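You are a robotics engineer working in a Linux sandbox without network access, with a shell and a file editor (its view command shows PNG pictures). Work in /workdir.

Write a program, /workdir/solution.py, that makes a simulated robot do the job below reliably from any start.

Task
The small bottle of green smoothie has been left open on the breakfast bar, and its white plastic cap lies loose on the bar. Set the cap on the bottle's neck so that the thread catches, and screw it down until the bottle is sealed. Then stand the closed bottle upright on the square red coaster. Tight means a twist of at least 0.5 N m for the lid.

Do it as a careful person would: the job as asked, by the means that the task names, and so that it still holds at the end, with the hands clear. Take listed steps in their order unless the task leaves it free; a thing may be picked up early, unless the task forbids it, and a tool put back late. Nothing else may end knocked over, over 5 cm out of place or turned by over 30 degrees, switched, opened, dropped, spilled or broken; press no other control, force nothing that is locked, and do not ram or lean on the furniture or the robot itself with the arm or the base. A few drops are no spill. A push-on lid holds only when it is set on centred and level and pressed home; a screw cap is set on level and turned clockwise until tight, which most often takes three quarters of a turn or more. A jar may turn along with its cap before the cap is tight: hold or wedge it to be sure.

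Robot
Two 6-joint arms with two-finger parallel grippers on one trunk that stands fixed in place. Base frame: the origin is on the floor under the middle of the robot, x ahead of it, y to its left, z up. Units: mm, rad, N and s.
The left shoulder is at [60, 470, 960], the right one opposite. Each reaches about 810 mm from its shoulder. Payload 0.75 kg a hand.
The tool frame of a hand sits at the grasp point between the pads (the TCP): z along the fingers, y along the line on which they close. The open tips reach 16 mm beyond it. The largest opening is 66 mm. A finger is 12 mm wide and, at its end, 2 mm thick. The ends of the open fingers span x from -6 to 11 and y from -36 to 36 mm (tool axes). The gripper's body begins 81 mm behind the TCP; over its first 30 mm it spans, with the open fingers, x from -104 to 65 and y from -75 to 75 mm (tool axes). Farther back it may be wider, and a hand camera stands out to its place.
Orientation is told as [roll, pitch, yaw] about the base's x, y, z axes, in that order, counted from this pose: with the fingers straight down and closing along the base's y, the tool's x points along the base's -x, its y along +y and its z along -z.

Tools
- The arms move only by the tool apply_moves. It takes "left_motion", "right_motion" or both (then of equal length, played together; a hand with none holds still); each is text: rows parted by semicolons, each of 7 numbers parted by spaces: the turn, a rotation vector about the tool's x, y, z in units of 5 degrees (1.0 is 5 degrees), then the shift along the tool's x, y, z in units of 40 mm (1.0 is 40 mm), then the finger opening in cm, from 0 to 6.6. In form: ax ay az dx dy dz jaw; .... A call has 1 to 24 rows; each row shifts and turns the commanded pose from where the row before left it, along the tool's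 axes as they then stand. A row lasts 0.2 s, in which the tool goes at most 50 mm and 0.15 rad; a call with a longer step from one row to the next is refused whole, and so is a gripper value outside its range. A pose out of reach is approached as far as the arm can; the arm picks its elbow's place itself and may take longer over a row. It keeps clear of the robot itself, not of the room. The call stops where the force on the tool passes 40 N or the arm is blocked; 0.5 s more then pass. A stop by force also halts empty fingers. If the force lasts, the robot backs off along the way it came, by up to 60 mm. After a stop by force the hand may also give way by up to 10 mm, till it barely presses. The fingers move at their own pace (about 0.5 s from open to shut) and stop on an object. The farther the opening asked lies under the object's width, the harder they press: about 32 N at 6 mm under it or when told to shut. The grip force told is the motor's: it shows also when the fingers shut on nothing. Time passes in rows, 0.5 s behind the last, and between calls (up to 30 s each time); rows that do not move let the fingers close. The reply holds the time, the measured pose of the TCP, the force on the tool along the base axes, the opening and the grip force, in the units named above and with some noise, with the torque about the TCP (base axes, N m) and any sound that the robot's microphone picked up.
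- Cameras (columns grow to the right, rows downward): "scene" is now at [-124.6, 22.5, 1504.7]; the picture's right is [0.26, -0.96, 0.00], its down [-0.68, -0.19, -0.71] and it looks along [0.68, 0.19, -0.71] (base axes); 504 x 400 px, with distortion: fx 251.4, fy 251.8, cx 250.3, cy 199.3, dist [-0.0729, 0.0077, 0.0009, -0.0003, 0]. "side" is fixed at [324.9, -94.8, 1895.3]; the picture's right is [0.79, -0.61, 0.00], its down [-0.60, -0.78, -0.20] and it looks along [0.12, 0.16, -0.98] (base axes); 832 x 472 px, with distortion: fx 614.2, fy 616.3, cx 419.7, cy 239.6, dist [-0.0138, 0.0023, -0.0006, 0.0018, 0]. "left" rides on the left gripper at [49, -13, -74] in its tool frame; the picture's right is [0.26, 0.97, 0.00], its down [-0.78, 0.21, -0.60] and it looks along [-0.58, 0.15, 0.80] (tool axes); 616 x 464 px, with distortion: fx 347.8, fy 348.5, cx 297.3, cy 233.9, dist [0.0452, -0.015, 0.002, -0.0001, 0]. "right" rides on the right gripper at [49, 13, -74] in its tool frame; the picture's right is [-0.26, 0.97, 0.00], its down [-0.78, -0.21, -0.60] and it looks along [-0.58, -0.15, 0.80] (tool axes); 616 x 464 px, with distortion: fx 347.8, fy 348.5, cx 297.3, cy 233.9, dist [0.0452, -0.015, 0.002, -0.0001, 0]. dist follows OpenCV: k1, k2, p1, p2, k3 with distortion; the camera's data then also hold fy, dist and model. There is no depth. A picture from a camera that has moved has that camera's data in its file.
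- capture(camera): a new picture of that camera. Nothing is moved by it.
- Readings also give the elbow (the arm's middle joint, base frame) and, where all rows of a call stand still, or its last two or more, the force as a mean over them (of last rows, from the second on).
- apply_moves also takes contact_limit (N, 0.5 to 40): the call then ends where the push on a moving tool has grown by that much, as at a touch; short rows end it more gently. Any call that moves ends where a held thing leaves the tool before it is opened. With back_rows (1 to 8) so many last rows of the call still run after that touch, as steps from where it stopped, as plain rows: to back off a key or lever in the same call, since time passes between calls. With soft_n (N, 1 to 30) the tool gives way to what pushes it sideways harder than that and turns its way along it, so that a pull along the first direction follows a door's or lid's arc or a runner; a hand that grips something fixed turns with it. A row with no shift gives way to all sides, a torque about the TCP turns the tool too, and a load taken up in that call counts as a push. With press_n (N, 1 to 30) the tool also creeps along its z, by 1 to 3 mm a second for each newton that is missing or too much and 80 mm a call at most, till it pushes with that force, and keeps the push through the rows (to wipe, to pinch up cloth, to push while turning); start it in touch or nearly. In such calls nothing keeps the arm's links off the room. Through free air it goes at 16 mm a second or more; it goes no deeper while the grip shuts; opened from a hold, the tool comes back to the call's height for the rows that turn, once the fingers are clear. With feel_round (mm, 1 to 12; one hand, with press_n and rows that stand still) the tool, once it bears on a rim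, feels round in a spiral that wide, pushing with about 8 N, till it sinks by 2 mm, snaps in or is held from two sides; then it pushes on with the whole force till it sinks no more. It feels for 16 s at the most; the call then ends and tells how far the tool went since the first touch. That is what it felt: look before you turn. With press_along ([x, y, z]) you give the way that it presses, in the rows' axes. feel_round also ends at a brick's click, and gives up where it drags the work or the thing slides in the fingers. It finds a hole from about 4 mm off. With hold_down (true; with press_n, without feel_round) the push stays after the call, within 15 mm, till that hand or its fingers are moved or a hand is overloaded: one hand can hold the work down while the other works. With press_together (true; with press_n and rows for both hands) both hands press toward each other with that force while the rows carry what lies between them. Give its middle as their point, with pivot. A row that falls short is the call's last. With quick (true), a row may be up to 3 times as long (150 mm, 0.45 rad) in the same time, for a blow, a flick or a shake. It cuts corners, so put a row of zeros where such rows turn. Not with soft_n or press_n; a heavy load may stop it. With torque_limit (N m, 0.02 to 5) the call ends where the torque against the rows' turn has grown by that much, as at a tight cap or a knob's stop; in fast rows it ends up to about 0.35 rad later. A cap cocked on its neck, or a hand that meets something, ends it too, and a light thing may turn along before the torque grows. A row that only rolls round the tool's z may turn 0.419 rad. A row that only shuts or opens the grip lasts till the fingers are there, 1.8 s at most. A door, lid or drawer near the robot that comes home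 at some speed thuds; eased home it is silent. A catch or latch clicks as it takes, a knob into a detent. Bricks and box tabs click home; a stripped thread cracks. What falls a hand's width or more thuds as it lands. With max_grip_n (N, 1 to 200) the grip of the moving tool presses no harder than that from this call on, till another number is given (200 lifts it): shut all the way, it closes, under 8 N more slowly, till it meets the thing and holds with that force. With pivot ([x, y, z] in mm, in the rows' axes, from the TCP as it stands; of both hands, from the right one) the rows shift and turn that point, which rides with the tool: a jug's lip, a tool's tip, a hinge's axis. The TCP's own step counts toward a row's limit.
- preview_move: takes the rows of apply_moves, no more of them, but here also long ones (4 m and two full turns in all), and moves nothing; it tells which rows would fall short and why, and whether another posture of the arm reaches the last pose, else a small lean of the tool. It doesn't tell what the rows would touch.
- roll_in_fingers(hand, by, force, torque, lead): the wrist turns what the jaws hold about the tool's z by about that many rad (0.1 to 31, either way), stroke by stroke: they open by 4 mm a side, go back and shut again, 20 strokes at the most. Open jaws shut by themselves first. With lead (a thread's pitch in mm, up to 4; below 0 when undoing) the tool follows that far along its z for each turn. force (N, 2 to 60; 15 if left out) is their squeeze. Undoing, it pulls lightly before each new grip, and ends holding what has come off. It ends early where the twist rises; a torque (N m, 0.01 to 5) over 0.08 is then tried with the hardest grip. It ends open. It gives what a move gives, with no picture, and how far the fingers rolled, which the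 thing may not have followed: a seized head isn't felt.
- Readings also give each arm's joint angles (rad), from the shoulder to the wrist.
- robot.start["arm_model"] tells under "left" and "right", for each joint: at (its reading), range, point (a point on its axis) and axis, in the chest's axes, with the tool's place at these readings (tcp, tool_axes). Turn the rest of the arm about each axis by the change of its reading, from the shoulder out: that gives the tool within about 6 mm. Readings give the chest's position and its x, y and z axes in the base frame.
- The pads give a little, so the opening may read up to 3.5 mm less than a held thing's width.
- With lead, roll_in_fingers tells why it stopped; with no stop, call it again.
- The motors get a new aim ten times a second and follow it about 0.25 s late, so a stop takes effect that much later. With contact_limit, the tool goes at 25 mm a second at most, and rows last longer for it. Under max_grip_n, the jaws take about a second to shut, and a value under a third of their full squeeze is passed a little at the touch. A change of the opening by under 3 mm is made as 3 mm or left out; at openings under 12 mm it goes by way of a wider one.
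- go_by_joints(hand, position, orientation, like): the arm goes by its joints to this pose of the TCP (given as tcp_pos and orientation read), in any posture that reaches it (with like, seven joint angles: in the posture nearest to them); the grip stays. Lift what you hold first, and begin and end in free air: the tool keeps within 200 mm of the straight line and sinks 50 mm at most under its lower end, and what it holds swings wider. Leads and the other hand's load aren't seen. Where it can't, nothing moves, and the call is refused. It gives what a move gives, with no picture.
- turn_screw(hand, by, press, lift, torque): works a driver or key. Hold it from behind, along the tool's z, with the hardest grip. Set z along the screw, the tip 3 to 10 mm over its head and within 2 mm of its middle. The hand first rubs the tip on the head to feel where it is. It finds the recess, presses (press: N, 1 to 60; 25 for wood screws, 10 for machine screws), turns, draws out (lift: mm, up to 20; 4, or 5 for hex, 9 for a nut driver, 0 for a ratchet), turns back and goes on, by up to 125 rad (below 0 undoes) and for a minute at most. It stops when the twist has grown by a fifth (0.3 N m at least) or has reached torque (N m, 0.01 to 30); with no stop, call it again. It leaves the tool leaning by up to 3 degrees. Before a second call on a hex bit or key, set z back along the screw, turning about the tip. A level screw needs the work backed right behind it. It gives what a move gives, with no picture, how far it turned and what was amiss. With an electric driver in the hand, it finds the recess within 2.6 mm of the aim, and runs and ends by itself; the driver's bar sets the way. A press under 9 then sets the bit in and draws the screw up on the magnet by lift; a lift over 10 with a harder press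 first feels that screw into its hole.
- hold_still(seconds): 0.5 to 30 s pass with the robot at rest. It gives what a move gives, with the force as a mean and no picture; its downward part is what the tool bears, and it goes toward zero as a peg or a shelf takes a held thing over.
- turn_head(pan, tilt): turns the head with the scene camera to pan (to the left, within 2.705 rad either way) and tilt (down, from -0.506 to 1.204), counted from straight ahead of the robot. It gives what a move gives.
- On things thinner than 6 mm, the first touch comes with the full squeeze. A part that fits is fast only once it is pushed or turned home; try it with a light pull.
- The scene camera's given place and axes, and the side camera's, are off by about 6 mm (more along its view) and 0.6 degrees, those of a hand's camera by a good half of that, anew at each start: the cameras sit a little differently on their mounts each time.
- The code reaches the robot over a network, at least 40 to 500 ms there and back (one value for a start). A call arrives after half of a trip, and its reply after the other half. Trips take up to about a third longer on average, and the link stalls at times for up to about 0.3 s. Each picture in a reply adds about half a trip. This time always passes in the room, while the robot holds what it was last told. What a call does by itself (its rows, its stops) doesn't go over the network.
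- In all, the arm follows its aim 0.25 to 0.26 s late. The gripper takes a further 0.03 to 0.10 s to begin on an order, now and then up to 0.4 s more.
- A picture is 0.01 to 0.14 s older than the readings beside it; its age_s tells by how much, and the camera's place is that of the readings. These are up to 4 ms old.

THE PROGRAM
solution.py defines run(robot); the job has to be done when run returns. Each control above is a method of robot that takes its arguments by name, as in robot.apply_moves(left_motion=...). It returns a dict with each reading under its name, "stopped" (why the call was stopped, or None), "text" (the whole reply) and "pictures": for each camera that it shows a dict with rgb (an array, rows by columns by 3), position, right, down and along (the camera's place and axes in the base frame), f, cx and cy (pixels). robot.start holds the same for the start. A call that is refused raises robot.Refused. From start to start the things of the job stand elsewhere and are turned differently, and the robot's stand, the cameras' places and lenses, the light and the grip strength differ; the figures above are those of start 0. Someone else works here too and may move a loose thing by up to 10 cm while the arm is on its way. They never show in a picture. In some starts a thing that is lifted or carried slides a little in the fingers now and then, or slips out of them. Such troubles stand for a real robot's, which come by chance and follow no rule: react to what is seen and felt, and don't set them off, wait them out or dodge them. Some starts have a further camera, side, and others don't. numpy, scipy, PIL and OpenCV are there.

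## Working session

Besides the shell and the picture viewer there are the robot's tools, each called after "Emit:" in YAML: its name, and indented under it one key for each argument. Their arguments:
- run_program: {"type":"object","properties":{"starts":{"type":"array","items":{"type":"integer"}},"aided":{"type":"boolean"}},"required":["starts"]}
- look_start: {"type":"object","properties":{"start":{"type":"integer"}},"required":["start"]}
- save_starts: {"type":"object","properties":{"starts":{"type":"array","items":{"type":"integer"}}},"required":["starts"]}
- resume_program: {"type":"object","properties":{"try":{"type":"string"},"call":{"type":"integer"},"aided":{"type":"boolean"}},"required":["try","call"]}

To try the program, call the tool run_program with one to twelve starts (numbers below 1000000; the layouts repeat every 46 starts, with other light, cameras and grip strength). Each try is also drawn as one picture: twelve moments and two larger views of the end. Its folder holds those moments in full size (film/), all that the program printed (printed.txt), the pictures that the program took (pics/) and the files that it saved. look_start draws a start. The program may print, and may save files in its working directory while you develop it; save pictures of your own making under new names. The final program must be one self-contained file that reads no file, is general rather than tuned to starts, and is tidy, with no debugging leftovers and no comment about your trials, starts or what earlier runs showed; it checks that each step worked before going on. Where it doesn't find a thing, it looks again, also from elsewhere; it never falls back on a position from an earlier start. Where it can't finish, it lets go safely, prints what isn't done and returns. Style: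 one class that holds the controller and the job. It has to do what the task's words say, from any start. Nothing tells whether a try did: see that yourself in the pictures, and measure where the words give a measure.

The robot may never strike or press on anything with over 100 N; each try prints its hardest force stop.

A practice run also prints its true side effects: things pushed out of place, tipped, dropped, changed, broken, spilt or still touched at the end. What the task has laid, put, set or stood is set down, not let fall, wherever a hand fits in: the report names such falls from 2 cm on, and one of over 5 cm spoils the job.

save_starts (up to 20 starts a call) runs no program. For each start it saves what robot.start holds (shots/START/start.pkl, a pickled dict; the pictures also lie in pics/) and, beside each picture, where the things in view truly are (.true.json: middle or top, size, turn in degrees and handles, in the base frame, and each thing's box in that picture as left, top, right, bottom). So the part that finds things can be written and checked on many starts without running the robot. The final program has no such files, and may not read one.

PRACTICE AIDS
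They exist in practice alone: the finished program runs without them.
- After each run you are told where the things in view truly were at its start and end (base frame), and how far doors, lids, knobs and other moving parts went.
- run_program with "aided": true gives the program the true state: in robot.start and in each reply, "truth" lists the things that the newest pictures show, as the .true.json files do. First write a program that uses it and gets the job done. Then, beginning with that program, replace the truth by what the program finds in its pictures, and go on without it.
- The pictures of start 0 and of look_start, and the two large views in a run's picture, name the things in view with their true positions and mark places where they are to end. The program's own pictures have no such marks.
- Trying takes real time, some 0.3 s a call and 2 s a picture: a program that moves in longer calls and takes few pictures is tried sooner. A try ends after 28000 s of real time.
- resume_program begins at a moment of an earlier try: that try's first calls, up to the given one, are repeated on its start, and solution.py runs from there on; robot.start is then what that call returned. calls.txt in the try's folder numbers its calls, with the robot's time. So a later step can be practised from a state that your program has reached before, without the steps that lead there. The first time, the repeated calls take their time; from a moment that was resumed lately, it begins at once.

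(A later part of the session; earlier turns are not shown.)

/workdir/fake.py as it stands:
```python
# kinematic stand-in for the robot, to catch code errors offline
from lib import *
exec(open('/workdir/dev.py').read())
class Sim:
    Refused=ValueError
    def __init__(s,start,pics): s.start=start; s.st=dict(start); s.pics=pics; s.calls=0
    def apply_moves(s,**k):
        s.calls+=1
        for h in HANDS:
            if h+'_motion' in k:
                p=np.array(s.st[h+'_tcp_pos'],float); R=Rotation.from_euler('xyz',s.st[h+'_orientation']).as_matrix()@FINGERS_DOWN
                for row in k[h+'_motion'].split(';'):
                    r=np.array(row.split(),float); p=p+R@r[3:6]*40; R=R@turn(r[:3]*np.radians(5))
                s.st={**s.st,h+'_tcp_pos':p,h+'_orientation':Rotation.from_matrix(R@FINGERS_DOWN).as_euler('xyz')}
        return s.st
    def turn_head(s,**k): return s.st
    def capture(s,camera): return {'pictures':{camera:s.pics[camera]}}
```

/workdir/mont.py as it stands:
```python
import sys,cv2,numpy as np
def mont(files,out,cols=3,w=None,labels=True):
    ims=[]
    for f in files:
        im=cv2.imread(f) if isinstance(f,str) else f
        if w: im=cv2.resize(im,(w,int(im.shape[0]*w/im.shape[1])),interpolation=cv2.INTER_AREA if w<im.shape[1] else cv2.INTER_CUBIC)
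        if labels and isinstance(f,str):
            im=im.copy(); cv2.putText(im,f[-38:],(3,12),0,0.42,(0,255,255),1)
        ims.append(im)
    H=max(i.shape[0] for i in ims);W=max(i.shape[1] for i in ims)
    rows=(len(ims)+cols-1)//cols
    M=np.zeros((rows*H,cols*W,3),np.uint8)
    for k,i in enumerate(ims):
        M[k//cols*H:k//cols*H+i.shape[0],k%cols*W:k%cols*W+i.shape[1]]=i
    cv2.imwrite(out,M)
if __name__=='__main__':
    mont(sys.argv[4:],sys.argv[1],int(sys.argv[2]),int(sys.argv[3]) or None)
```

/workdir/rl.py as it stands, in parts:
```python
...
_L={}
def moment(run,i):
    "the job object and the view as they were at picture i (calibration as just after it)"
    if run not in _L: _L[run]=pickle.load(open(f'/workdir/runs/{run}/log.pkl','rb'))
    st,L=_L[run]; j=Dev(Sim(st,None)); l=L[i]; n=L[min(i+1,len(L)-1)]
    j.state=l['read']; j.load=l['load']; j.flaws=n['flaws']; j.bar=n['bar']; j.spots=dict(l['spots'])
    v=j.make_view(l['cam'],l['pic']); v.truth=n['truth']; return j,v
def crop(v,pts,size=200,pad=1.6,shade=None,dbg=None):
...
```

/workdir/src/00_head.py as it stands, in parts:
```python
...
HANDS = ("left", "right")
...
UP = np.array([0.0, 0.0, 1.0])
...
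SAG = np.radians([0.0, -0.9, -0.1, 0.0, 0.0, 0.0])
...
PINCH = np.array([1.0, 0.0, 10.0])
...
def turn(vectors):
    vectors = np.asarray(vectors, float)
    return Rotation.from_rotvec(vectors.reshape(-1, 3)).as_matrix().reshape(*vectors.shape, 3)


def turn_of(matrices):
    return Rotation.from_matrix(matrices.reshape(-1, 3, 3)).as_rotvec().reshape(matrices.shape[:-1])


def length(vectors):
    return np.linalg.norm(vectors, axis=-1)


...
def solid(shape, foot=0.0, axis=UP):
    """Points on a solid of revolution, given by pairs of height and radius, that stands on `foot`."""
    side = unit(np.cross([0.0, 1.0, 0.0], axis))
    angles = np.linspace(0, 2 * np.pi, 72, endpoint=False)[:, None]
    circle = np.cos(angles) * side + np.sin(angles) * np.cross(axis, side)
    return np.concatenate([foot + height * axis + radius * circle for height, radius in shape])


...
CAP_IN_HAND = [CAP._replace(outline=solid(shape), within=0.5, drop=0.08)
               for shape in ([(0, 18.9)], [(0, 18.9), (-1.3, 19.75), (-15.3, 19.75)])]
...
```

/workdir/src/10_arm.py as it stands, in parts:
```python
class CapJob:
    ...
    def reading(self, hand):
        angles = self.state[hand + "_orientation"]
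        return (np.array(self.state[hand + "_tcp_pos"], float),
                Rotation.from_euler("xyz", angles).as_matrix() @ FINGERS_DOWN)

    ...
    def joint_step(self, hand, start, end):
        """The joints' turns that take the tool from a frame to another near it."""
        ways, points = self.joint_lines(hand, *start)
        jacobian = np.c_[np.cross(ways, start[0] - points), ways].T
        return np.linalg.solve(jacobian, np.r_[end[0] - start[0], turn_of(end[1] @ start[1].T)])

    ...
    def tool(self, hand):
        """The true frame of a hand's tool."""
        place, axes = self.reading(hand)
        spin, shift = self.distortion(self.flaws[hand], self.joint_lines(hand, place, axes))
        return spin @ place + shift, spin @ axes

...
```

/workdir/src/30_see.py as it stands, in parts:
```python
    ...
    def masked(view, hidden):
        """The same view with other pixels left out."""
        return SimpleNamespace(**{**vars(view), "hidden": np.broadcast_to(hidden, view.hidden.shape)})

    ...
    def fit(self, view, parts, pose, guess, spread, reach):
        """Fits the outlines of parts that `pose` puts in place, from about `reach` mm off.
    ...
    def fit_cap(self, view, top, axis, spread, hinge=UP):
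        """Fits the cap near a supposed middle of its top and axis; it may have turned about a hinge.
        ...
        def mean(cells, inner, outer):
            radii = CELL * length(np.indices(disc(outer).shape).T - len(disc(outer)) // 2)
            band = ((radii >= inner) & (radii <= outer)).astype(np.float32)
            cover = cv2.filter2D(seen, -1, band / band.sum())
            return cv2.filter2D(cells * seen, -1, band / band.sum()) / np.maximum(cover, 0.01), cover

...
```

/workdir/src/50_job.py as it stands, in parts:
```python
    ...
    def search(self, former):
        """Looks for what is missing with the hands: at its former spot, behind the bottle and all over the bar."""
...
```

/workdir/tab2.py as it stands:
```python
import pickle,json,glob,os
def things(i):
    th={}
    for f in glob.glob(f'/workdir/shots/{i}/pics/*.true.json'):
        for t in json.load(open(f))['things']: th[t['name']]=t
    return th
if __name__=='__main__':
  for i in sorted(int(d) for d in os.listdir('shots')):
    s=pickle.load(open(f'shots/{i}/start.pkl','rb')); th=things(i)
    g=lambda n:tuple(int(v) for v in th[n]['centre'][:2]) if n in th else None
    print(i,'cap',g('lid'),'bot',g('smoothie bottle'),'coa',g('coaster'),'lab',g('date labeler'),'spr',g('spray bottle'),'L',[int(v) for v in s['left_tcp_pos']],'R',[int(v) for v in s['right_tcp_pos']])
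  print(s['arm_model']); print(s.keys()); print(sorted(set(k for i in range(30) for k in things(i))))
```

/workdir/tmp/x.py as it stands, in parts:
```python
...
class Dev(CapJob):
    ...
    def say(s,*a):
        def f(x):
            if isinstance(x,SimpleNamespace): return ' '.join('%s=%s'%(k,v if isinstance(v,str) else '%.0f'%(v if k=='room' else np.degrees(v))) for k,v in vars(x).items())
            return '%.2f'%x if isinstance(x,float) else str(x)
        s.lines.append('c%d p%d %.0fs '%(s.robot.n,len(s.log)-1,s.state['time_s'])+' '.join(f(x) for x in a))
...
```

```bash
cd /workdir && cat t20.py rl.py t19.py | head -80; python3 - <<'E'
import pickle,numpy as np
np.set_printoptions(precision=2,suppress=True,linewidth=200)
c=pickle.load(open('runs/023_start25/calls.pkl','rb'))
for n,k,a,o in c:
    if n>=172 and n<=214 and k!='capture':
        print(n,k,len(a.get('left_motion','').split(';')),o['left_tcp_pos'],o['left_orientation'],o['left_joint angles'],o['left_contact_force'],o['stopped'])
print(c[202][3]['text'][:1500])
E
```

```text
from rl import *
import sys
ims=[]
for a in sys.argv[1:]:
    run,i=a.split(':'); j,v=moment(run,int(i)); v.hidden[:]=False; ims.append(crop(v,None,616)[76:540] if v.camera!='scene' else crop(v,None,616)[64:528])
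mont(ims,'tmp/m.png',3 if len(ims)>4 else 2)
from fake import *
from mont import mont
from tab2 import things
def replay(run,learn=True,upto=None):
    st,L=pickle.load(open(f'/workdir/runs/{run}/log.pkl','rb'))
    j=Dev(Sim(st,None)); V=[]
    if not learn: j.flaws,j.bar,_,_=pickle.load(open(f'/workdir/runs/{run}/cal.pkl','rb'))
    for l in L[:upto]:
        j.state=l['read']; j.load=l['load']; v=j.make_view(l['cam'],l['pic']); v.state=l['read']; v.truth=l.get('truth'); v.spots=l.get('spots'); V.append(v)
        if learn and l['cam'] in HANDS: j.learn_from(v)
    return j,V
_L={}
def moment(run,i):
    "the job object and the view as they were at picture i (calibration as just after it)"
    if run not in _L: _L[run]=pickle.load(open(f'/workdir/runs/{run}/log.pkl','rb'))
    st,L=_L[run]; j=Dev(Sim(st,None)); l=L[i]; n=L[min(i+1,len(L)-1)]
    j.state=l['read']; j.load=l['load']; j.flaws=n['flaws']; j.bar=n['bar']; j.spots=dict(l['spots'])
    v=j.make_view(l['cam'],l['pic']); v.truth=n['truth']; return j,v
def crop(v,pts,size=200,pad=1.6,shade=None,dbg=None):
    if pts is None: c=np.array(v.rgb.shape[1::-1])/2; s=v.rgb.shape[1]
    else: px=project(v,pts); c=(px.max(0)+px.min(0))/2; s=pad*np.ptp(px,axis=0).max()
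    k=size/s
    M=np.array([[k,0,size/2-k*c[0]],[0,k,size/2-k*c[1]]])
    src=v.rgb[...,::-1] if shade is None else np.dstack([shade*255]*3)
    src=src.astype(np.uint8).copy(); src[v.hidden,0]=np.minimum(255,src[v.hidden,0].astype(int)+70)
    im=cv2.warpAffine(src,M,(size,size),flags=cv2.INTER_CUBIC)
    for d in ([] if dbg is None else dbg if isinstance(dbg,list) else [dbg]):
        cv2.polylines(im,[cv2.convexHull(np.round((d[1]@M[:,:2].T+M[:,2])*16).astype(np.int32))],True,(255,0,255),1,shift=4)
        for p in d[0]: cv2.circle(im,tuple(np.round(p@M[:,:2].T+M[:,2]).astype(int)),1,(0,0,255),-1)
    return im
from rl import *
from rl import _L
import sys
def state(run,i):
    "job state with the map as of the last survey before picture i"
    j,V=replay(run,learn=False,upto=i+1)
    L=pickle.load(open(f'/workdir/runs/{run}/log.pkl','rb'))[1]
    k=max(n for n in range(i+1) if L[n]['cam']=='scene')
    j.views=[v for v in V[:11] if v.camera in HANDS]; j.scene=V[k]; j.spots=dict(L[k+1]['spots']); j.map_bar(); j.spots=dict(L[i]['spots'])
    return j
if __name__=='__main__':
    j=state('018_start2',32)
    C=pickle.load(open('/workdir/runs/018_start2/calls.pkl','rb')); j.state=C[248][3]; j.load['left']='bottle'
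    goal=j.side_frame(j.spots['coaster'],j.bar+LIFT,np.radians(-15)); st=j.tool('left')
    fr=between(st,goal,np.linspace(0,1,12)); a=j.posture('left',*fr)
    print(j.spots,st[0]); print(j.room('left',fr,'bottle')); print(a.twist,a.roll,a.bend,a.slack,sep='\n')
172 apply_moves 4 [317.3, 168.4, 1097.1] [0.096, -0.073, -0.988] [0.909, 0.079, 0.0, 1.356, -0.089, 1.627, -0.084] [10.9, -11.7, 6.7] None
173 apply_moves 3 [318.0, 167.8, 1094.4] [0.096, -0.075, -0.988] [0.909, 0.079, 0.0, 1.365, -0.091, 1.616, -0.084] [3.7, -2.8, 5.6] None
174 apply_moves 3 [317.8, 167.8, 1097.3] [0.096, -0.073, -0.988] [0.909, 0.082, 0.0, 1.351, -0.091, 1.628, -0.084] [-7.8, 13.9, -9.3] None
176 apply_moves 18 [316.8, 163.0, 1088.0] [0.077, 0.394, -0.932] [0.916, 0.45, 0.0, 0.894, -0.103, 2.189, -0.075] [-1.0, 2.4, 2.4] None
177 apply_moves 6 [315.6, 164.1, 1086.3] [0.075, 0.405, -0.934] [0.916, 0.447, 0.0, 0.908, -0.101, 2.19, -0.075] [-10.8, 15.7, -4.3] None
178 apply_moves 6 [315.8, 163.7, 1086.1] [0.073, 0.41, -0.937] [0.916, 0.452, 0.0, 0.901, -0.101, 2.197, -0.08] [-12.7, 16.7, -4.7] None
179 apply_moves 6 [315.9, 163.9, 1086.1] [0.079, 0.408, -0.937] [0.918, 0.45, 0.0, 0.902, -0.106, 2.194, -0.082] [-12.1, 17.7, -4.6] None
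180 apply_moves 6 [315.8, 163.7, 1086.1] [0.079, 0.407, -0.939] [0.918, 0.45, 0.0, 0.904, -0.106, 2.192, -0.082] [-12.2, 16.9, -4.0] None
181 apply_moves 6 [315.6, 164.0, 1086.1] [0.079, 0.408, -0.939] [0.918, 0.45, 0.0, 0.904, -0.106, 2.192, -0.082] [-12.7, 17.1, -4.4] None
182 apply_moves 6 [316.0, 163.8, 1085.8] [0.079, 0.398, -0.943] [0.918, 0.442, 0.0, 0.915, -0.106, 2.178, -0.086] [-11.2, 13.6, 5.7] None
183 apply_moves 6 [315.9, 163.8, 1085.7] [0.077, 0.391, -0.944] [0.918, 0.438, 0.0, 0.92, -0.105, 2.171, -0.086] [-12.9, 15.5, 5.3] None
184 apply_moves 7 [316.1, 164.5, 1085.6] [0.077, 0.386, -0.948] [0.918, 0.431, 0.0, 0.93, -0.106, 2.162, -0.089] [-12.6, 15.0, 7.5] None
185 apply_moves 4 [316.0, 167.8, 1084.7] [0.089, 0.239, -0.965] [0.918, 0.3, 0.0, 1.105, -0.108, 1.969, -0.089] [8.2, -11.0, 24.5] None
186 apply_moves 10 [316.5, 164.5, 1085.7] [0.077, 0.403, -0.939] [0.916, 0.447, 0.0, 0.909, -0.106, 2.185, -0.084] [-11.7, 16.2, 0.2] None
187 apply_moves 6 [316.4, 164.6, 1085.9] [0.079, 0.407, -0.935] [0.916, 0.449, 0.0, 0.906, -0.106, 2.19, -0.08] [-12.3, 16.8, -7.3] None
188 apply_moves 6 [316.0, 164.4, 1085.9] [0.079, 0.408, -0.934] [0.916, 0.45, 0.0, 0.904, -0.105, 2.192, -0.079] [-0.4, 2.8, 4.4] None
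189 apply_moves 6 [316.1, 164.6, 1085.8] [0.078, 0.407, -0.937] [0.916, 0.447, 0.0, 0.908, -0.106, 2.189, -0.08] [-12.1, 17.3, -7.2] None
190 apply_moves 6 [316.0, 165.0, 1085.9] [0.08, 0.409, -0.937] [0.916, 0.447, 0.0, 0.909, -0.108, 2.19, -0.082] [-12.7, 17.3, -8.1] None
191 apply_moves 6 [316.3, 164.2, 1086.0] [0.079, 0.407, -0.941] [0.916, 0.45, 0.0, 0.904, -0.106, 2.19, -0.084] [-12.1, 18.2, -8.6] None
192 apply_moves 6 [315.5, 164.1, 1086.1] [0.077, 0.407, -0.939] [0.918, 0.447, 0.0, 0.908, -0.105, 2.19, -0.082] [-12.4, 17.7, -8.5] None
194 apply_moves 7 [314.2, 170.5, 1084.5] [0.096, 0.152, -0.971] [0.92, 0.222, 0.0, 1.211, -0.108, 1.854, -0.082] [11.8, -15.9, 8.9] None
195 apply_moves 4 [318.2, 168.2, 1083.6] [0.094, 0.05, -0.979] [0.913, 0.164, 0.0, 1.288, -0.099, 1.735, -0.086] [0.0, -2.2, -3.1] None
196 apply_moves 5 [317.7, 169.1, 1084.8] [0.098, -0.057, -0.993] [0.909, 0.084, 0.0, 1.389, -0.093, 1.604, -0.087] [1.9, -3.3, -5.0] None
197 apply_moves 6 [316.3, 170.2, 1091.6] [0.101, -0.178, -0.999] [0.906, -0.003, 0.0, 1.484, -0.086, 1.477, -0.084] [0.9, -2.1, -7.9] None
198 apply_moves 5 [312.7, 173.4, 1104.1] [0.108, -0.21, -1.003] [0.911, -0.037, 0.0, 1.487, -0.091, 1.475, -0.082] [-8.1, 11.4, -8.4] None
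199 apply_moves 6 [312.7, 173.1, 1104.7] [0.108, -0.213, -1.0] [0.911, -0.038, 0.0, 1.485, -0.089, 1.475, -0.079] [-7.5, 9.1, -7.8] None
200 apply_moves 6 [313.3, 173.6, 1105.0] [0.111, -0.211, -1.0] [0.911, -0.037, 0.0, 1.484, -0.093, 1.477, -0.079] [-6.4, 10.5, -9.1] None
201 apply_moves 6 [312.5, 173.1, 1105.4] [0.108, -0.215, -1.002] [0.911, -0.038, 0.0, 1.484, -0.089, 1.475, -0.08] [-8.0, 10.8, -9.3] None
202 apply_moves 6 [313.3, 173.7, 1105.0] [0.108, -0.211, -1.002] [0.909, -0.038, 0.0, 1.484, -0.089, 1.475, -0.084] [-8.0, 11.0, -9.3] None
203 apply_moves 16 [217.5, 559.8, 1095.4] [-0.089, -0.058, -0.066] [-0.634, -0.574, 0.0, 1.979, 0.105, 1.751, -0.684] [-4.5, -6.6, -9.9] None
204 apply_moves 5 [217.3, 564.1, 1093.1] [-0.047, -0.033, -0.033] [-0.6, -0.574, 0.0, 1.983, 0.058, 1.735, -0.627] [0.1, 2.0, -8.3] None
205 apply_moves 5 [216.5, 564.1, 1095.4] [-0.044, -0.044, -0.033] [-0.607, -0.581, 0.0, 1.981, 0.061, 1.733, -0.632] [-0.3, 2.4, -8.0] None
206 apply_moves 5 [215.5, 564.5, 1095.5] [-0.047, -0.042, -0.035] [-0.614, -0.581, 0.0, 1.979, 0.063, 1.738, -0.639] [-0.6, 1.3, -9.4] None
207 apply_moves 5 [215.4, 565.3, 1096.2] [-0.044, -0.042, -0.031] [-0.616, -0.581, 0.0, 1.977, 0.059, 1.737, -0.639] [-1.5, 1.7, -8.9] None
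208 apply_moves 5 [216.5, 564.7, 1096.5] [-0.044, -0.045, -0.032] [-0.613, -0.581, 0.0, 1.977, 0.063, 1.737, -0.635] [-1.6, 0.8, -8.2] None
209 apply_moves 5 [215.8, 565.0, 1095.3] [-0.047, -0.042, -0.033] [-0.618, -0.579, 0.0, 1.979, 0.065, 1.738, -0.641] [0.2, 3.1, -7.7] None
210 apply_moves 5 [215.6, 565.9, 1096.2] [-0.044, -0.042, -0.033] [-0.618, -0.579, 0.0, 1.976, 0.061, 1.738, -0.642] [1.3, 3.0, -7.2] None
211 apply_moves 5 [214.3, 563.7, 1096.8] [-0.039, -0.047, -0.033] [-0.611, -0.592, 0.0, 1.983, 0.059, 1.737, -0.635] [0.0, 1.7, -7.7] None
212 apply_moves 6 [216.0, 564.4, 1096.9] [-0.04, -0.047, -0.03] [-0.609, -0.585, 0.0, 1.977, 0.061, 1.737, -0.632] [-1.0, 1.5, -9.1] None
213 apply_moves 18 [419.4, 157.3, 976.0] [0.11, 0.453, -0.67] [0.747, 0.873, 0.0, 0.541, -0.093, 2.185, 0.014] [-19.4, 19.4, -6.2] None
214 apply_moves 3 [428.3, 151.6, 950.5] [0.106, 0.388, -0.693] [0.749, 0.843, 0.0, 0.665, -0.094, 2.026, 0.009] [26.2, -24.1, 3.7] None
time_s: 410.1
left_tcp_pos: [217.5, 559.8, 1095.4]
left_orientation: [-0.089, -0.058, -0.066]
left_contact_force: [-4.5, -6.6, -9.9]
left_mean force: [-4.77, -5.0, -9.08]
left_moment: [0.14, -0.35, 0.06]
left_opening: 39.4
left_gripper_force: 31.1
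left_joint angles: [-0.634, -0.574, 0.0, 1.979, 0.105, 1.751, -0.684]
left_elbow: [-31.0, 403.0, 1244.1]
right_tcp_pos: [223.6, -546.4, 1162.2]
right_orientation: [-0.014, -0.032, 0.017]
right_contact_force: [0.4, -0.8, 0.1]
right_mean force: [0.15, 0.28, -0.14]
right_moment: [-0.01, 0.01, -0.02]
right_opening: 65.7
right_gripper_force: 0.0
right_joint angles: [-0.44, -0.543, 0.0, 1.723, 0.002, 1.929, -0.457]
right_elbow: [-34.1, -426.1, 1247.9]
left joints allow a turn about the tool's z of: [2.269, -3.665]
chest position: [0.1, 0.0, 960.0]
chest axes: [[1.0, 0.0, 0.0], [0.0, 1.0, 0.0], [0.0, 0.0, 1.0]]
head pan, tilt: [0.0, 0.75]
```

```bash
cd /workdir && python3 t20.py 023_start25:48 023_start25:49 023_start25:50 ; ls runs/023_start25 runs/023_start25/pics | head -40
```

```text
runs/023_start25:
cal.pkl
calls.pkl
calls.txt
d01_map.png
d02_map.png
d03_map.png
d04_map.png
film
film.png
log.pkl
pics
printed.txt
say.txt
solution.py

runs/023_start25/pics:
000_left.json
000_left.png
000_right.json
000_right.png
000_scene.json
000_scene.png
000_side.json
000_side.png
005_scene.json
005_scene.png
008_left.json
008_left.png
010_left.json
010_left.png
013_left.json
013_left.png
015_left.json
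015_left.png
018_left.json
018_left.png
022_right.json
022_right.png
025_right.json
```

View /workdir/tmp/m.png

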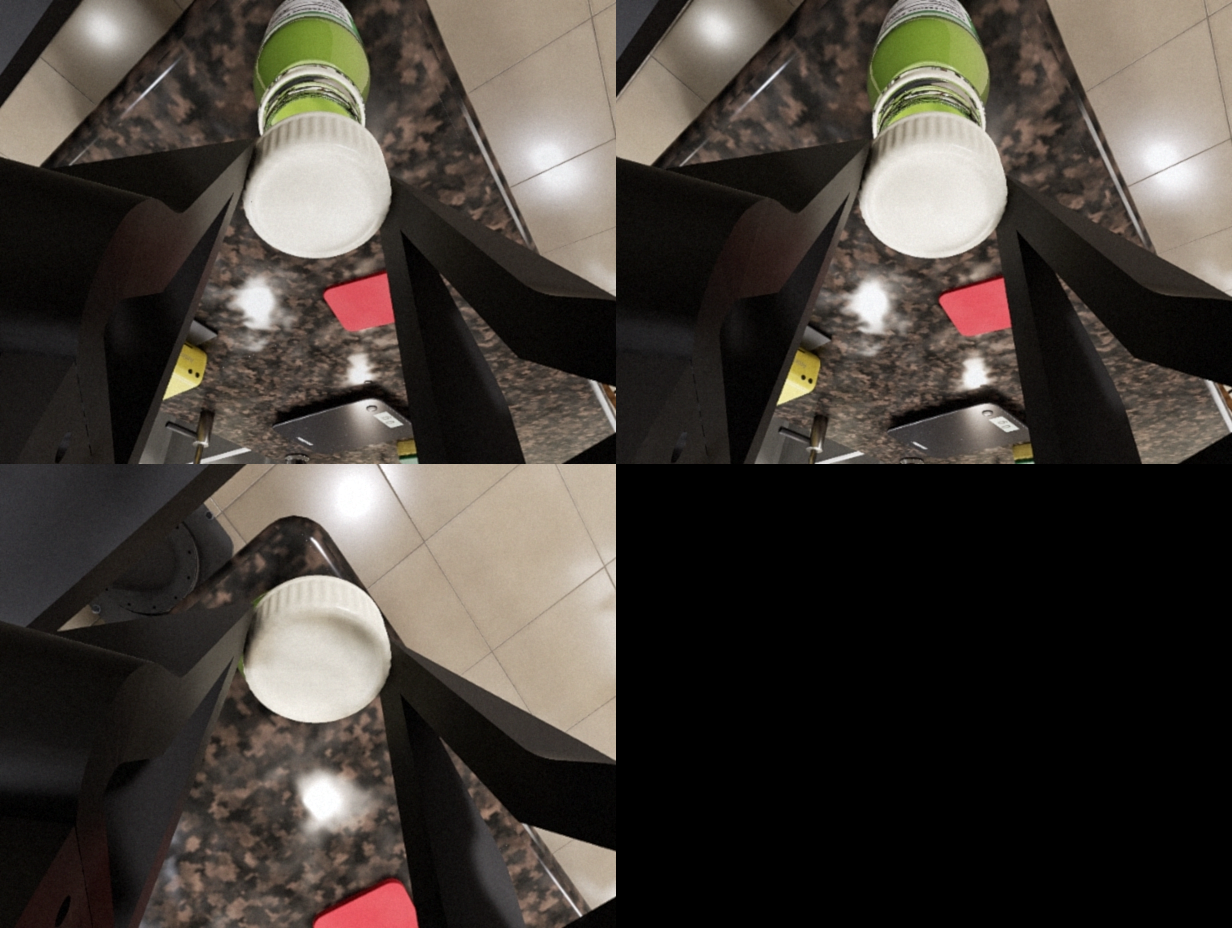

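```bash
cd /workdir && python3 - <<'E'
import pickle,numpy as np,glob
np.set_printoptions(precision=2,suppress=True,linewidth=200)
c=pickle.load(open('runs/023_start25/calls.pkl','rb'))
for i in (175,176,202):
    o=c[i][3]; print(c[i][0],list(o.keys())); print([l for l in o['text'].split('\n') if ':' not in l[:28] or len(l)>70])
import collections,re
cnt=collections.Counter()
for f in glob.glob('runs/02[0-3]_start*/calls.pkl'):
    for n,k,a,o in pickle.load(open(f,'rb')):
        for l in o.get('text','').split('\n'):
            cnt[re.sub(r'[-\d.]+','#',l)[:150]]+=1
for k,v in cnt.most_common(): print(v,k)
E
```

```text
176 ['stopped', 'text', 'time_s', 'left_tcp_pos', 'left_orientation', 'left_contact_force', 'left_mean force', 'left_moment', 'left_opening', 'left_gripper_force', 'left_joint angles', 'left_elbow', 'right_tcp_pos', 'right_orientation', 'right_contact_force', 'right_mean force', 'right_moment', 'right_opening', 'right_gripper_force', 'right_joint angles', 'right_elbow', "left joints allow a turn about the tool's z of", 'chest position', 'chest axes', 'head pan, tilt', 'truth']
["left joints allow a turn about the tool's z of: [2.967, -3.142]"]
177 ['stopped', 'text', 'time_s', 'left_tcp_pos', 'left_orientation', 'left_contact_force', 'left_mean force', 'left_moment', 'left_opening', 'left_gripper_force', 'left_joint angles', 'left_elbow', 'right_tcp_pos', 'right_orientation', 'right_contact_force', 'right_mean force', 'right_moment', 'right_opening', 'right_gripper_force', 'right_joint angles', 'right_elbow', "left joints allow a turn about the tool's z of", 'chest position', 'chest axes', 'head pan, tilt', 'truth']
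["left joints allow a turn about the tool's z of: [2.967, -3.142]"]
203 ['stopped', 'text', 'time_s', 'left_tcp_pos', 'left_orientation', 'left_contact_force', 'left_mean force', 'left_moment', 'left_opening', 'left_gripper_force', 'left_joint angles', 'left_elbow', 'right_tcp_pos', 'right_orientation', 'right_contact_force', 'right_mean force', 'right_moment', 'right_opening', 'right_gripper_force', 'right_joint angles', 'right_elbow', "left joints allow a turn about the tool's z of", 'chest position', 'chest axes', 'head pan, tilt', 'truth']
["left joints allow a turn about the tool's z of: [2.269, -3.665]"]
7799 time_s: #
7799 left_tcp_pos: [#, #, #]
7799 left_orientation: [#, #, #]
7799 left_contact_force: [#, #, #]
7799 left_moment: [#, #, #]
7799 left_opening: #
7799 left_gripper_force: #
7799 left_joint angles: [#, #, #, #, #, #, #]
7799 left_elbow: [#, #, #]
7799 right_tcp_pos: [#, #, #]
7799 right_orientation: [#, #, #]
7799 right_contact_force: [#, #, #]
7799 right_moment: [#, #, #]
7799 right_opening: #
7799 right_gripper_force: #
7799 right_joint angles: [#, #, #, #, #, #, #]
7799 right_elbow: [#, #, #]
7799 chest position: [#, #, #]
7799 chest axes: [[#, #, #], [#, #, #], [#, #, #]]
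7799 head pan, tilt: [#, #]
7689 left_mean force: [#, #, #]
7689 right_mean force: [#, #, #]
5378 left joints allow a turn about the tool's z of: [#, #]
2391 right joints allow a turn about the tool's z of: [#, #]
2009 taken
3 left hand out of reach, approached as far as the arm can: row # (row #: the arm can't take that pose from this posture; short by # mm and # rad)
1 left hand out of reach, approached as far as the arm can: row # (row #: joint # at its end (# is at the shoulder); short by # mm and # rad)
1 heard: thud
```

```bash
cd /workdir && grep -h " tilt " runs/02[0-3]_start*/say.txt | awk '{print $5}' | sort -n | awk '{a[NR]=$1} END{print NR; for(i=1;i<=8;i++) printf "%s ",a[i]; print ""; for(i=NR-8;i<=NR;i++) printf "%s ",a[i]; print ""}'; grep -l " tilt " runs/02[0-3]_start*/say.txt | while read f; do echo $f $(grep -E " tilt | neck " $f | sed -E 's/.* tilt ([-0-9.]+) .*/\1/; s/.* neck .*(T .*) b.*/\1 |/' | tr '\n' ' '); done | awk '{print}' | cut -c1-200 | head -60
```

```text
88
-36.12 -4.71 -4.13 -3.01 -2.55 -2.27 -1.74 -1.61 
0.81 0.92 0.93 1.07 1.61 1.68 2.00 3.12 5.97 
runs/020_start1/say.txt 2.00 T [ 0. 1. 30.] t1 | 1.61 T [ 0. 0. 20.] t1 |
runs/020_start3/say.txt 0.05 T [ 0. 2. 30.] t0 | -0.12 T [ 0. 0. 21.] t0 |
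runs/020_start4/say.txt 5.97 T [ 2. -1. 27.] t5 | 0.68 T [ 0. 1. 21.] t2 |
runs/020_start6/say.txt 0.05 T [ 1. -1. 33.] t1 | 0.07 T [ 0. -1. 22.] t0 | 0.10 T [-1. 1. 23.] t0 | -0.02 T [-2. 0. 22.] t0 | 0.16 T [ 0. 0. 22.] t0 | 0.18 T [ 0. 0. 24.] t1 | 0.11 T [-1. 1. 24.] t0 
runs/020_start7/say.txt 0.25 T [ 1. 0. 31.] t0 | 0.45 T [ 0. 1. 22.] t0 |
runs/020_start8/say.txt 0.31 T [-1. 2. 34.] t0 | 0.46 T [-3. -2. 23.] t0 | -0.07 T [-4. -2. 25.] t0 | 0.21 T [-5. -2. 24.] t0 | -0.27 T [-5. -1. 25.] t0 | 0.08 T [-4. -1. 24.] t1 | -0.11 T [-4. -1. 23
runs/022_start1/say.txt 0.44 T [ 1. 0. 32.] t1 | 0.63 T [ 1. 0. 22.] t0 |
runs/022_start10/say.txt -1.61 T [ 0. 1. 26.] t1 | -1.58 T [-1. 0. 22.] t1 |
runs/022_start11/say.txt 0.47 T [ 0. 0. 31.] t0 | 0.12 T [-1. 1. 22.] t0 |
runs/022_start12/say.txt -2.27 T [ 0. 1. 31.] t2 | -2.55 T [ 0. -1. 22.] t3 |
runs/022_start13/say.txt 0.02 T [ 2. -1. 31.] t1 | -0.41 T [-1. 0. 23.] t0 |
runs/022_start14/say.txt -0.13 T [ 0. -1. 30.] t0 | 0.20 T [ 0. 0. 21.] t0 |
runs/022_start15/say.txt 0.14 T [ 0. 0. 31.] t0 | 0.28 T [ 0. -1. 22.] t0 |
runs/022_start16/say.txt -0.05 T [ 1. 0. 31.] t0 | 0.08 T [ 0. 1. 21.] t0 |
runs/022_start23/say.txt -0.06 T [ 1. 1. 30.] t0 | -0.25 T [ 1. 0. 21.] t1 |
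runs/022_start3/say.txt -1.74 T [ 2. -1. 31.] t0 | -0.65 T [ 0. -1. 24.] t0 |
runs/022_start8/say.txt 0.68 T [ 1. 1. 31.] t0 | 0.34 T [ 0. 0. 22.] t0 |
runs/022_start9/say.txt -1.35 T [ 1. 1. 27.] t1 | -1.31 T [ 0. -1. 23.] t1 |
runs/023_start17/say.txt 0.79 T [ 0. 3. 29.] t1 | 0.53 T [-1. 0. 22.] t0 |
runs/023_start18/say.txt -1.22 T [ 1. -1. 32.] t0 | -1.02 T [ 0. -1. 21.] t0 |
runs/023_start19/say.txt 0.56 T [ 0. 2. 34.] t0 | 0.43 T [ 0. 1. 22.] t0 |
runs/023_start20/say.txt -0.46 T [ 1. 0. 32.] t0 | -0.15 T [-1. 0. 21.] t0 |
runs/023_start21/say.txt 0.39 T [ 1. -2. 33.] t0 | -0.07 T [ 0. 0. 23.] t0 |
runs/023_start22/say.txt -0.68 T [-1. -1. 32.] t0 | -0.85 T [ 1. -1. 22.] t0 | 1.68 T [ 0. -1. 22.] t2 |
runs/023_start24/say.txt 0.01 T [ 0. 0. 31.] t0 | -0.01 T [ 2. 0. 21.] t0 |
runs/023_start25/say.txt -0.85 T [ 0. 2. 33.] t0 | -36.12 T [ 1. 1. 24.] t0 | -4.71 T [-4. 4. 14.] t27 | c193 p50 384s SETBACK the neck isn't under the cap
runs/023_start26/say.txt 3.12 T [ 0. 1. 31.] t3 | -0.33 T [ 0. -1. 23.] t1 |
runs/023_start27/say.txt -4.13 T [ 0. 0. 29.] t5 | -0.29 T [ 1. 0. 24.] t1 |
runs/023_start28/say.txt -3.01 T [ 2. -1. 29.] t4 | -0.12 T [-1. 0. 23.] t0 |
runs/023_start29/say.txt 0.12 T [ 0. 1. 31.] t0 | -0.59 T [ 1. 0. 21.] t0 |
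```

```bash
cd /workdir && python3 - <<'E'
import pickle,glob
for f in glob.glob('runs/02[0-3]_start*/calls.pkl'):
    for n,k,a,o in pickle.load(open(f,'rb')):
        for l in o.get('text','').split('\n'):
            if 'out of reach' in l or 'heard' in l: print(f,n,l)
E
cat > t33.py <<'E'
from rl import *
j,v=moment('023_start25',49)
h='left'; place,axes=j.tool(h)
top=place+axes@np.array([-0.04,0.39,3.86])
L=pickle.load(open('runs/023_start25/log.pkl','rb'))[1]
axis=UP.copy()
ims=[]
orig=j.masked
keep=[]
def m(view,hid):
    w=orig(view,hid); keep.append(w); return w
j.masked=m
for spread in ((4,4,4,0.15),(4,4,4,0.001)):
  for t0 in (0,0.02,-0.02):
    a=turn(t0*axes[:,1])@axis
    t,ti,sh=j.fit_cap(v,top,a,spread,axes[:,1])
    print(spread,t0,(t-place)@axes,np.degrees(np.cross(axis,ti)@axes[:,1]),sh)
    w=keep[-1]; ims.append(crop(w,solid([(0,22),(-15,22)],top,axis),400,1.2,dbg=w.dbg))
mont(ims,'tmp/m.png',3)
E
python3 t33.py
```

```text
runs/022_start12/calls.pkl 234 left hand out of reach, approached as far as the arm can: row 1 (row 1: the arm can't take that pose from this posture; short by 0.0 mm and 0.052 rad)
runs/023_start25/calls.pkl 213 left hand out of reach, approached as far as the arm can: row 16 (row 16: joint 5 at its end (1 is at the shoulder); short by 5.0 mm and 0.017 rad)
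runs/023_start20/calls.pkl 216 left hand out of reach, approached as far as the arm can: row 1 (row 1: the arm can't take that pose from this posture; short by 0.0 mm and 0.052 rad)
runs/020_start1/calls.pkl 212 left hand out of reach, approached as far as the arm can: row 1 (row 1: the arm can't take that pose from this posture; short by 0.0 mm and 0.07 rad)
runs/020_start1/calls.pkl 243 heard: thud
(4, 4, 4, 0.15) 0 [ 5.14 -0.39  5.37] -36.283637325621825 0.65
(4, 4, 4, 0.15) 0.02 [ 5.16 -0.39  5.35] -36.456186480004526 0.65
(4, 4, 4, 0.15) -0.02 [ 5.13 -0.43  5.28] -36.07254640574114 0.65
(4, 4, 4, 0.001) 0 [-0.47  0.19  3.78] -0.0005439613813278771 0.7666666666666666
(4, 4, 4, 0.001) 0.02 [-0.58  0.13  3.57] 1.144244907080811 0.7666666666666666
(4, 4, 4, 0.001) -0.02 [-0.38  0.24  4.01] -1.1455711358236804 0.7749999999999999
```

View /workdir/tmp/m.png

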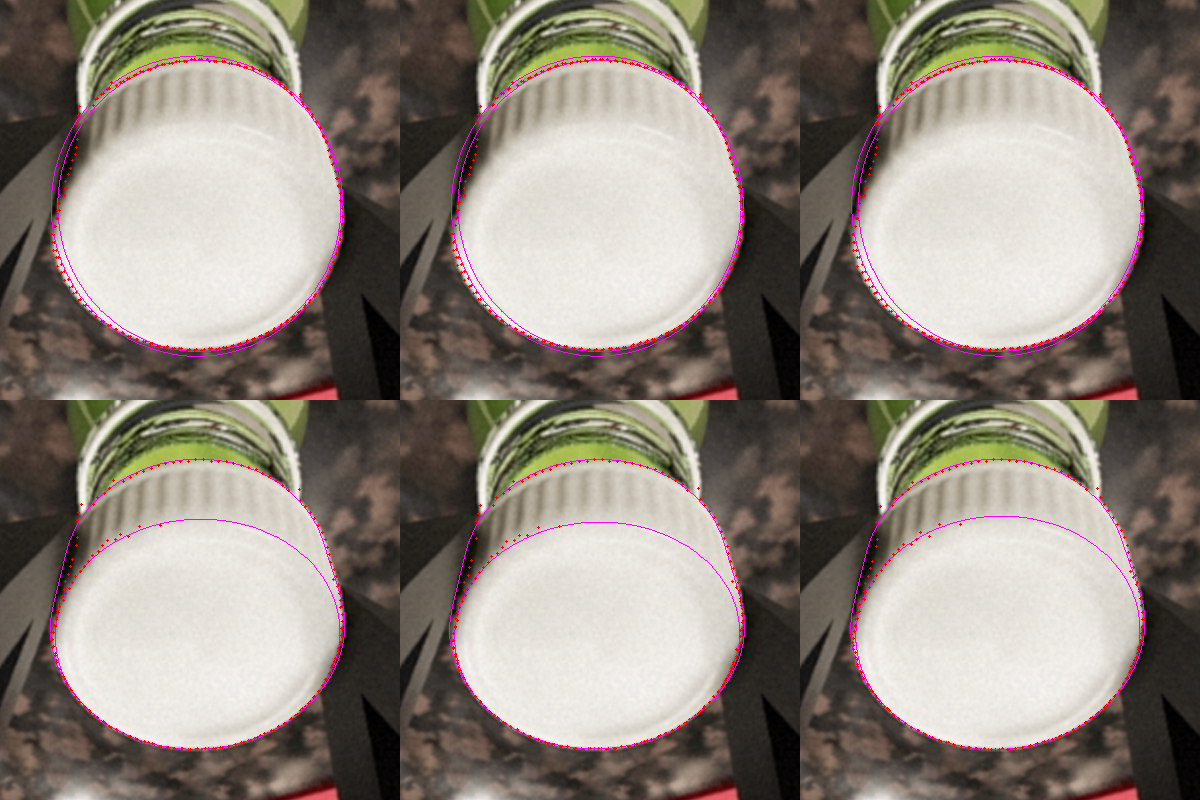

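```bash
cd /workdir && cat > t34.py <<'E'
from rl import *
import glob,re,sys
cases=[]
for f in sorted(glob.glob('runs/02[0-3]_start*/say.txt')):
    run=f.split('/')[1]; lines=open(f).read().split('\n'); n=0
    for i,l in enumerate(lines):
        if ' tilt ' in l and n<3:
            p=int(l.split()[1][1:]); m=re.search(r'T \[.*\] t(\d+) b',lines[i+2]); 
            if not m or int(m.group(1))>1: continue
            post=np.array(re.findall(r'\[(.*?)\]',lines[i+1])[1].split(),float)
            if (run,p)==('023_start25',49): post=np.array([-0.47,0.19,3.78])
            j,v=moment(run,p); h=v.camera
            cases.append((run,p,j.tool(h),v,post)); n+=1
    import rl; rl._L.clear()
for c in cases:
    for k in ('truth','marks'): vars(c[3]).pop(k,None)
pickle.dump(cases,open('tmp/inhand.pkl','wb')); print(len(cases))
E
python3 t34.py
cat > t35.py <<'E'
from rl import *
import sys,time
cases=pickle.load(open('tmp/inhand.pkl','rb'))
j,_=moment('023_start25',49)
def fit_cap(view,top,axis,spread,hinge,reach):
    axes=turn(np.cross(UP,axis)); view=j.masked(view,False)
    values,shares=j.fit(view,CAP_IN_HAND,lambda points,v:v[:3]+points@(turn(v[3]*hinge)@axes).T,[*top,0.0],np.array(spread,float),reach)
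    return values[:3],turn(values[3]*hinge)@axis,shares
def old(view,top,axis,hinge):
    top,t,_=fit_cap(view,top,axis,(4,4,4,.15),hinge,7.)
    if length(t-axis)>.045: axis=t
    top,_,s=fit_cap(view,top,axis,(4,4,4,.001),hinge,7.)
    return top,axis,s.mean()
def two(view,top,axis,hinge,reach=2.5,starts=(0,)):
    fits=[]
    for s in starts:
        a=turn(s*hinge)@axis
        t,_,s0=fit_cap(view,top,a,(4,4,4,.001),hinge,7.)
        if s==0: plain=t,axis,s0.mean()
        t,a,s1=fit_cap(view,t,a,(4,4,4,.15),hinge,reach)
        fits.append((t,a,s1.mean()))
    best=max(fits,key=lambda f:f[2])
    return best if length(best[1]-axis)>.045 else plain
algs={'old':old,'two':two,'three':lambda *a:two(*a,2.5,(0,-.2,.2))}
rng=np.random.default_rng(0)
for name in sys.argv[1:]:
    t0=time.time()
    for d in (0,5,10,18):
        rng=np.random.default_rng(d); R=[]
        for run,p,(place,axes),v,post in cases:
            top=place+axes@post; hinge=axes[:,1]; Rm=turn(np.radians(d)*rng.choice([-1,1])*hinge); pv=place+axes@PINCH
            prior=pv+Rm@(top-pv)+axes@(rng.uniform(-1,1,3)*[2,.5,4]*(1 if d else .3))
            t,a,s=algs[name](v,prior,Rm@UP,hinge)
            R.append((np.degrees(length(a-UP)),length((t-15*a-top+15*UP)[:2]),s))
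        R=np.array(R); print(name,d,'tilt',np.percentile(R[:,0],[50,90,97,100]),'rim',np.percentile(R[:,1],[50,90,97,100]),'share',np.percentile(R[:,2],[0,5,50]),'bad',(R[:,0]>4).sum(),flush=True)
    print(time.time()-t0)
E
(python3 t35.py old two > tmp/a.txt &  python3 t35.py three > tmp/b.txt; wait); cat tmp/a.txt tmp/b.txt
```

```text
55
old 0 tilt [ 0.    0.   14.24 38.07] rim [0.04 0.15 1.72 4.26] share [0.6  0.64 0.74] bad 2
old 5 tilt [ 0.46  1.24  1.89 38.35] rim [0.17 0.5  0.68 4.16] share [0.52 0.63 0.74] bad 1
old 10 tilt [ 0.47  1.9  34.7  38.32] rim [0.18 0.64 3.88 4.78] share [0.44 0.5  0.74] bad 5
old 18 tilt [ 0.56 35.83 46.67 51.7 ] rim [0.24 4.   5.99 8.35] share [0.45 0.49 0.74] bad 13
113.16979169845581
two 0 tilt [0. 0. 0. 0.] rim [0.04 0.09 0.15 0.2 ] share [0.6  0.65 0.74] bad 0
two 5 tilt [0.43 1.34 1.77 1.99] rim [0.15 0.48 0.62 0.7 ] share [0.62 0.68 0.77] bad 0
two 10 tilt [0.47 1.51 2.35 3.54] rim [0.17 0.54 0.74 1.42] share [0.6  0.66 0.77] bad 0
two 18 tilt [ 0.77 19.66 30.83 37.31] rim [0.22 1.26 3.65 4.28] share [0.52 0.58 0.76] bad 8
120.908527135849
three 0 tilt [0.   0.   0.   2.77] rim [0.04 0.11 0.18 0.91] share [0.6  0.65 0.74] bad 0
three 5 tilt [0.41 1.46 2.1  5.  ] rim [0.13 0.53 0.65 1.18] share [0.62 0.68 0.77] bad 1
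three 10 tilt [0.48 1.34 2.25 2.73] rim [0.17 0.51 0.69 0.89] share [0.62 0.69 0.77] bad 0
three 18 tilt [0.57 1.82 2.58 2.92] rim [0.21 0.6  0.8  1.01] share [0.61 0.68 0.77] bad 0
410.0657708644867
```

```bash
cd /workdir && cat > t36.py <<'E'
from rl import *
import glob
j,_=moment('023_start25',49)
allr=[]
for f in sorted(glob.glob('runs/02[23]_start*/calls.pkl')):
    run=f.split('/')[1]; st=pickle.load(open(f'runs/{run}/log.pkl','rb'))[0]; j=Dev(Sim(st,None)); C=pickle.load(open(f,'rb')); R=[]
    for n,k,a,o in C:
        if k!='apply_moves': continue
        j.state=o
        for h in HANDS:
            if h+'_motion' in a:
                p,A=j.command[h]
                for r in a[h+'_motion'].split(';'):
                    r=np.array(r.split(),float); p=p+A@r[3:6]*40; A=A@turn(r[:3]*np.radians(5))
                j.command[h]=p,A
                if o['stopped']: j.command[h]=j.reading(h)
                rd=j.reading(h)
                R.append((n,length(p-rd[0]),length(turn_of(A@rd[1].T)),*(j.joint_step(h,rd,(p,A))-SAG)))
                if 'out of reach' in o['text']: print(run,n,'OOR',np.array(R[-3:]),len(a[h+'_motion'].split(';')),o[h+'_joint angles'],a[h+'_motion'][:80])
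    R=np.array(R); i=R[:,2].argmax(); print(run,'mm %.0f (c%d) rad %.3f (c%d)'%(R[:,1].max(),R[R[:,1].argmax(),0],R[i,2],R[i,0]),np.abs(R[:,3:]).max(0).round(3)*100,'end',R[-1,1:3])
E
python3 t36.py
```

```text
022_start1 mm 33 (c394) rad 0.055 (c295) [5.4 4.1 2.6 2.8 1.7 4.5] end [3.86 0.02]
022_start10 mm 24 (c75) rad 0.042 (c75) [3.3 3.3 3.2 2.8 2.  4. ] end [1.4  0.02]
022_start11 mm 31 (c210) rad 0.056 (c205) [5.6 3.7 2.6 2.6 1.6 5.2] end [5.87 0.02]
022_start12 234 OOR [[232.     4.63   0.04  -0.     0.03  -0.02  -0.     0.01   0.04]
 [233.     4.38   0.05  -0.     0.03  -0.02  -0.01   0.01   0.05]
 [234.     4.25   0.05  -0.     0.03  -0.02  -0.01   0.01   0.04]] 4 [0.796, 0.332, 0.0, 1.075, -0.003, 1.77, 1.042] 0.00000 0.00000 0.00000 0.00000 0.00000 0.00000 6.60000;0.00000 0.00000 0.00000 
022_start12 mm 37 (c264) rad 0.062 (c264) [7.5 7.3 5.2 3.2 3.4 5.7] end [4.65 0.02]
022_start13 mm 31 (c267) rad 0.055 (c201) [3.8 3.1 2.4 2.4 1.4 5.1] end [4.4  0.02]
022_start14 mm 35 (c44) rad 0.059 (c44) [4.9 4.1 2.4 2.9 2.4 4.2] end [7.34 0.03]
022_start15 mm 33 (c46) rad 0.057 (c46) [6.5 5.5 5.  3.7 2.9 6.6] end [9.27 0.03]
022_start16 mm 32 (c78) rad 0.055 (c76) [5.4 4.3 3.3 2.6 2.  4.8] end [5.78 0.02]
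022_start23 mm 27 (c52) rad 0.061 (c208) [4.2 3.5 2.3 3.  1.6 5.6] end [2.65 0.02]
022_start3 mm 29 (c52) rad 0.062 (c222) [5.  3.9 3.2 3.  2.  5. ] end [6.26 0.02]
022_start8 mm 35 (c199) rad 0.051 (c199) [3.7 4.3 2.8 3.6 2.1 4.5] end [8.85 0.02]
022_start9 mm 34 (c101) rad 0.072 (c49) [2.1 4.6 2.9 1.8 1.5 6.1] end [2.69 0.01]
023_start17 mm 30 (c213) rad 0.057 (c216) [4.1 4.1 2.6 2.9 1.7 5.3] end [3.53 0.02]
023_start18 mm 35 (c252) rad 0.061 (c247) [4.6 3.9 2.7 4.5 1.8 4.8] end [3.14 0.01]
023_start19 mm 29 (c213) rad 0.057 (c135) [3.1 4.1 2.8 2.1 1.6 5.4] end [3.26 0.02]
023_start20 216 OOR [[214.     2.78   0.05   0.01   0.01  -0.    -0.01  -0.     0.05]
 [215.     2.5    0.05   0.01   0.01  -0.    -0.01  -0.     0.05]
 [216.     2.39   0.05   0.01   0.01  -0.    -0.01  -0.01   0.06]] 4 [0.951, 0.218, 0.0, 1.246, 0.003, 1.679, 1.035] 0.00000 0.00000 0.00000 0.00000 0.00000 0.00000 6.60000;0.00000 0.00000 0.00000 
023_start20 mm 41 (c45) rad 0.073 (c256) [ 7.2 10.7  5.5  6.8  6.4  9.7] end [29.65  0.06]
023_start21 mm 33 (c214) rad 0.058 (c209) [2.9 4.1 2.7 2.4 1.5 6. ] end [4.61 0.02]
023_start22 mm 33 (c238) rad 0.058 (c164) [4.4 4.2 2.5 2.8 1.8 4.9] end [5.76 0.02]
023_start24 mm 34 (c217) rad 0.063 (c218) [5.  4.5 2.3 2.2 1.8 5.5] end [5.33 0.02]
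023_start25 213 OOR [[211.    76.32   0.18  -0.27   0.03  -0.27   0.18   0.24  -0.27]
 [212.    75.02   0.18  -0.28   0.03  -0.26   0.19   0.24  -0.27]
 [213.    12.56   0.17  -0.01   0.18  -0.24   0.02   0.25   0.01]] 18 [0.747, 0.873, 0.0, 0.541, -0.093, 2.185, 0.014] 0.51140 -0.22076 0.30109 -0.28095 -0.18244 0.91787 0.00000;0.51140 -0.22076 0.30
023_start25 mm 81 (c237) rad 0.203 (c184) [30.7 20.8 28.3 19.  26.9 30.8] end [81.12  0.19]
023_start26 mm 34 (c300) rad 0.055 (c48) [5.1 4.5 2.7 4.  1.8 4.6] end [6.95 0.02]
023_start27 mm 28 (c140) rad 0.059 (c140) [4.4 4.6 2.1 2.6 2.  4.4] end [2.67 0.03]
023_start28 mm 35 (c45) rad 0.052 (c45) [5.2 4.7 3.4 2.6 1.5 4.7] end [6.23 0.03]
023_start29 mm 33 (c252) rad 0.058 (c252) [5.9 4.3 3.5 3.3 2.  5. ] end [4.13 0.02]
```

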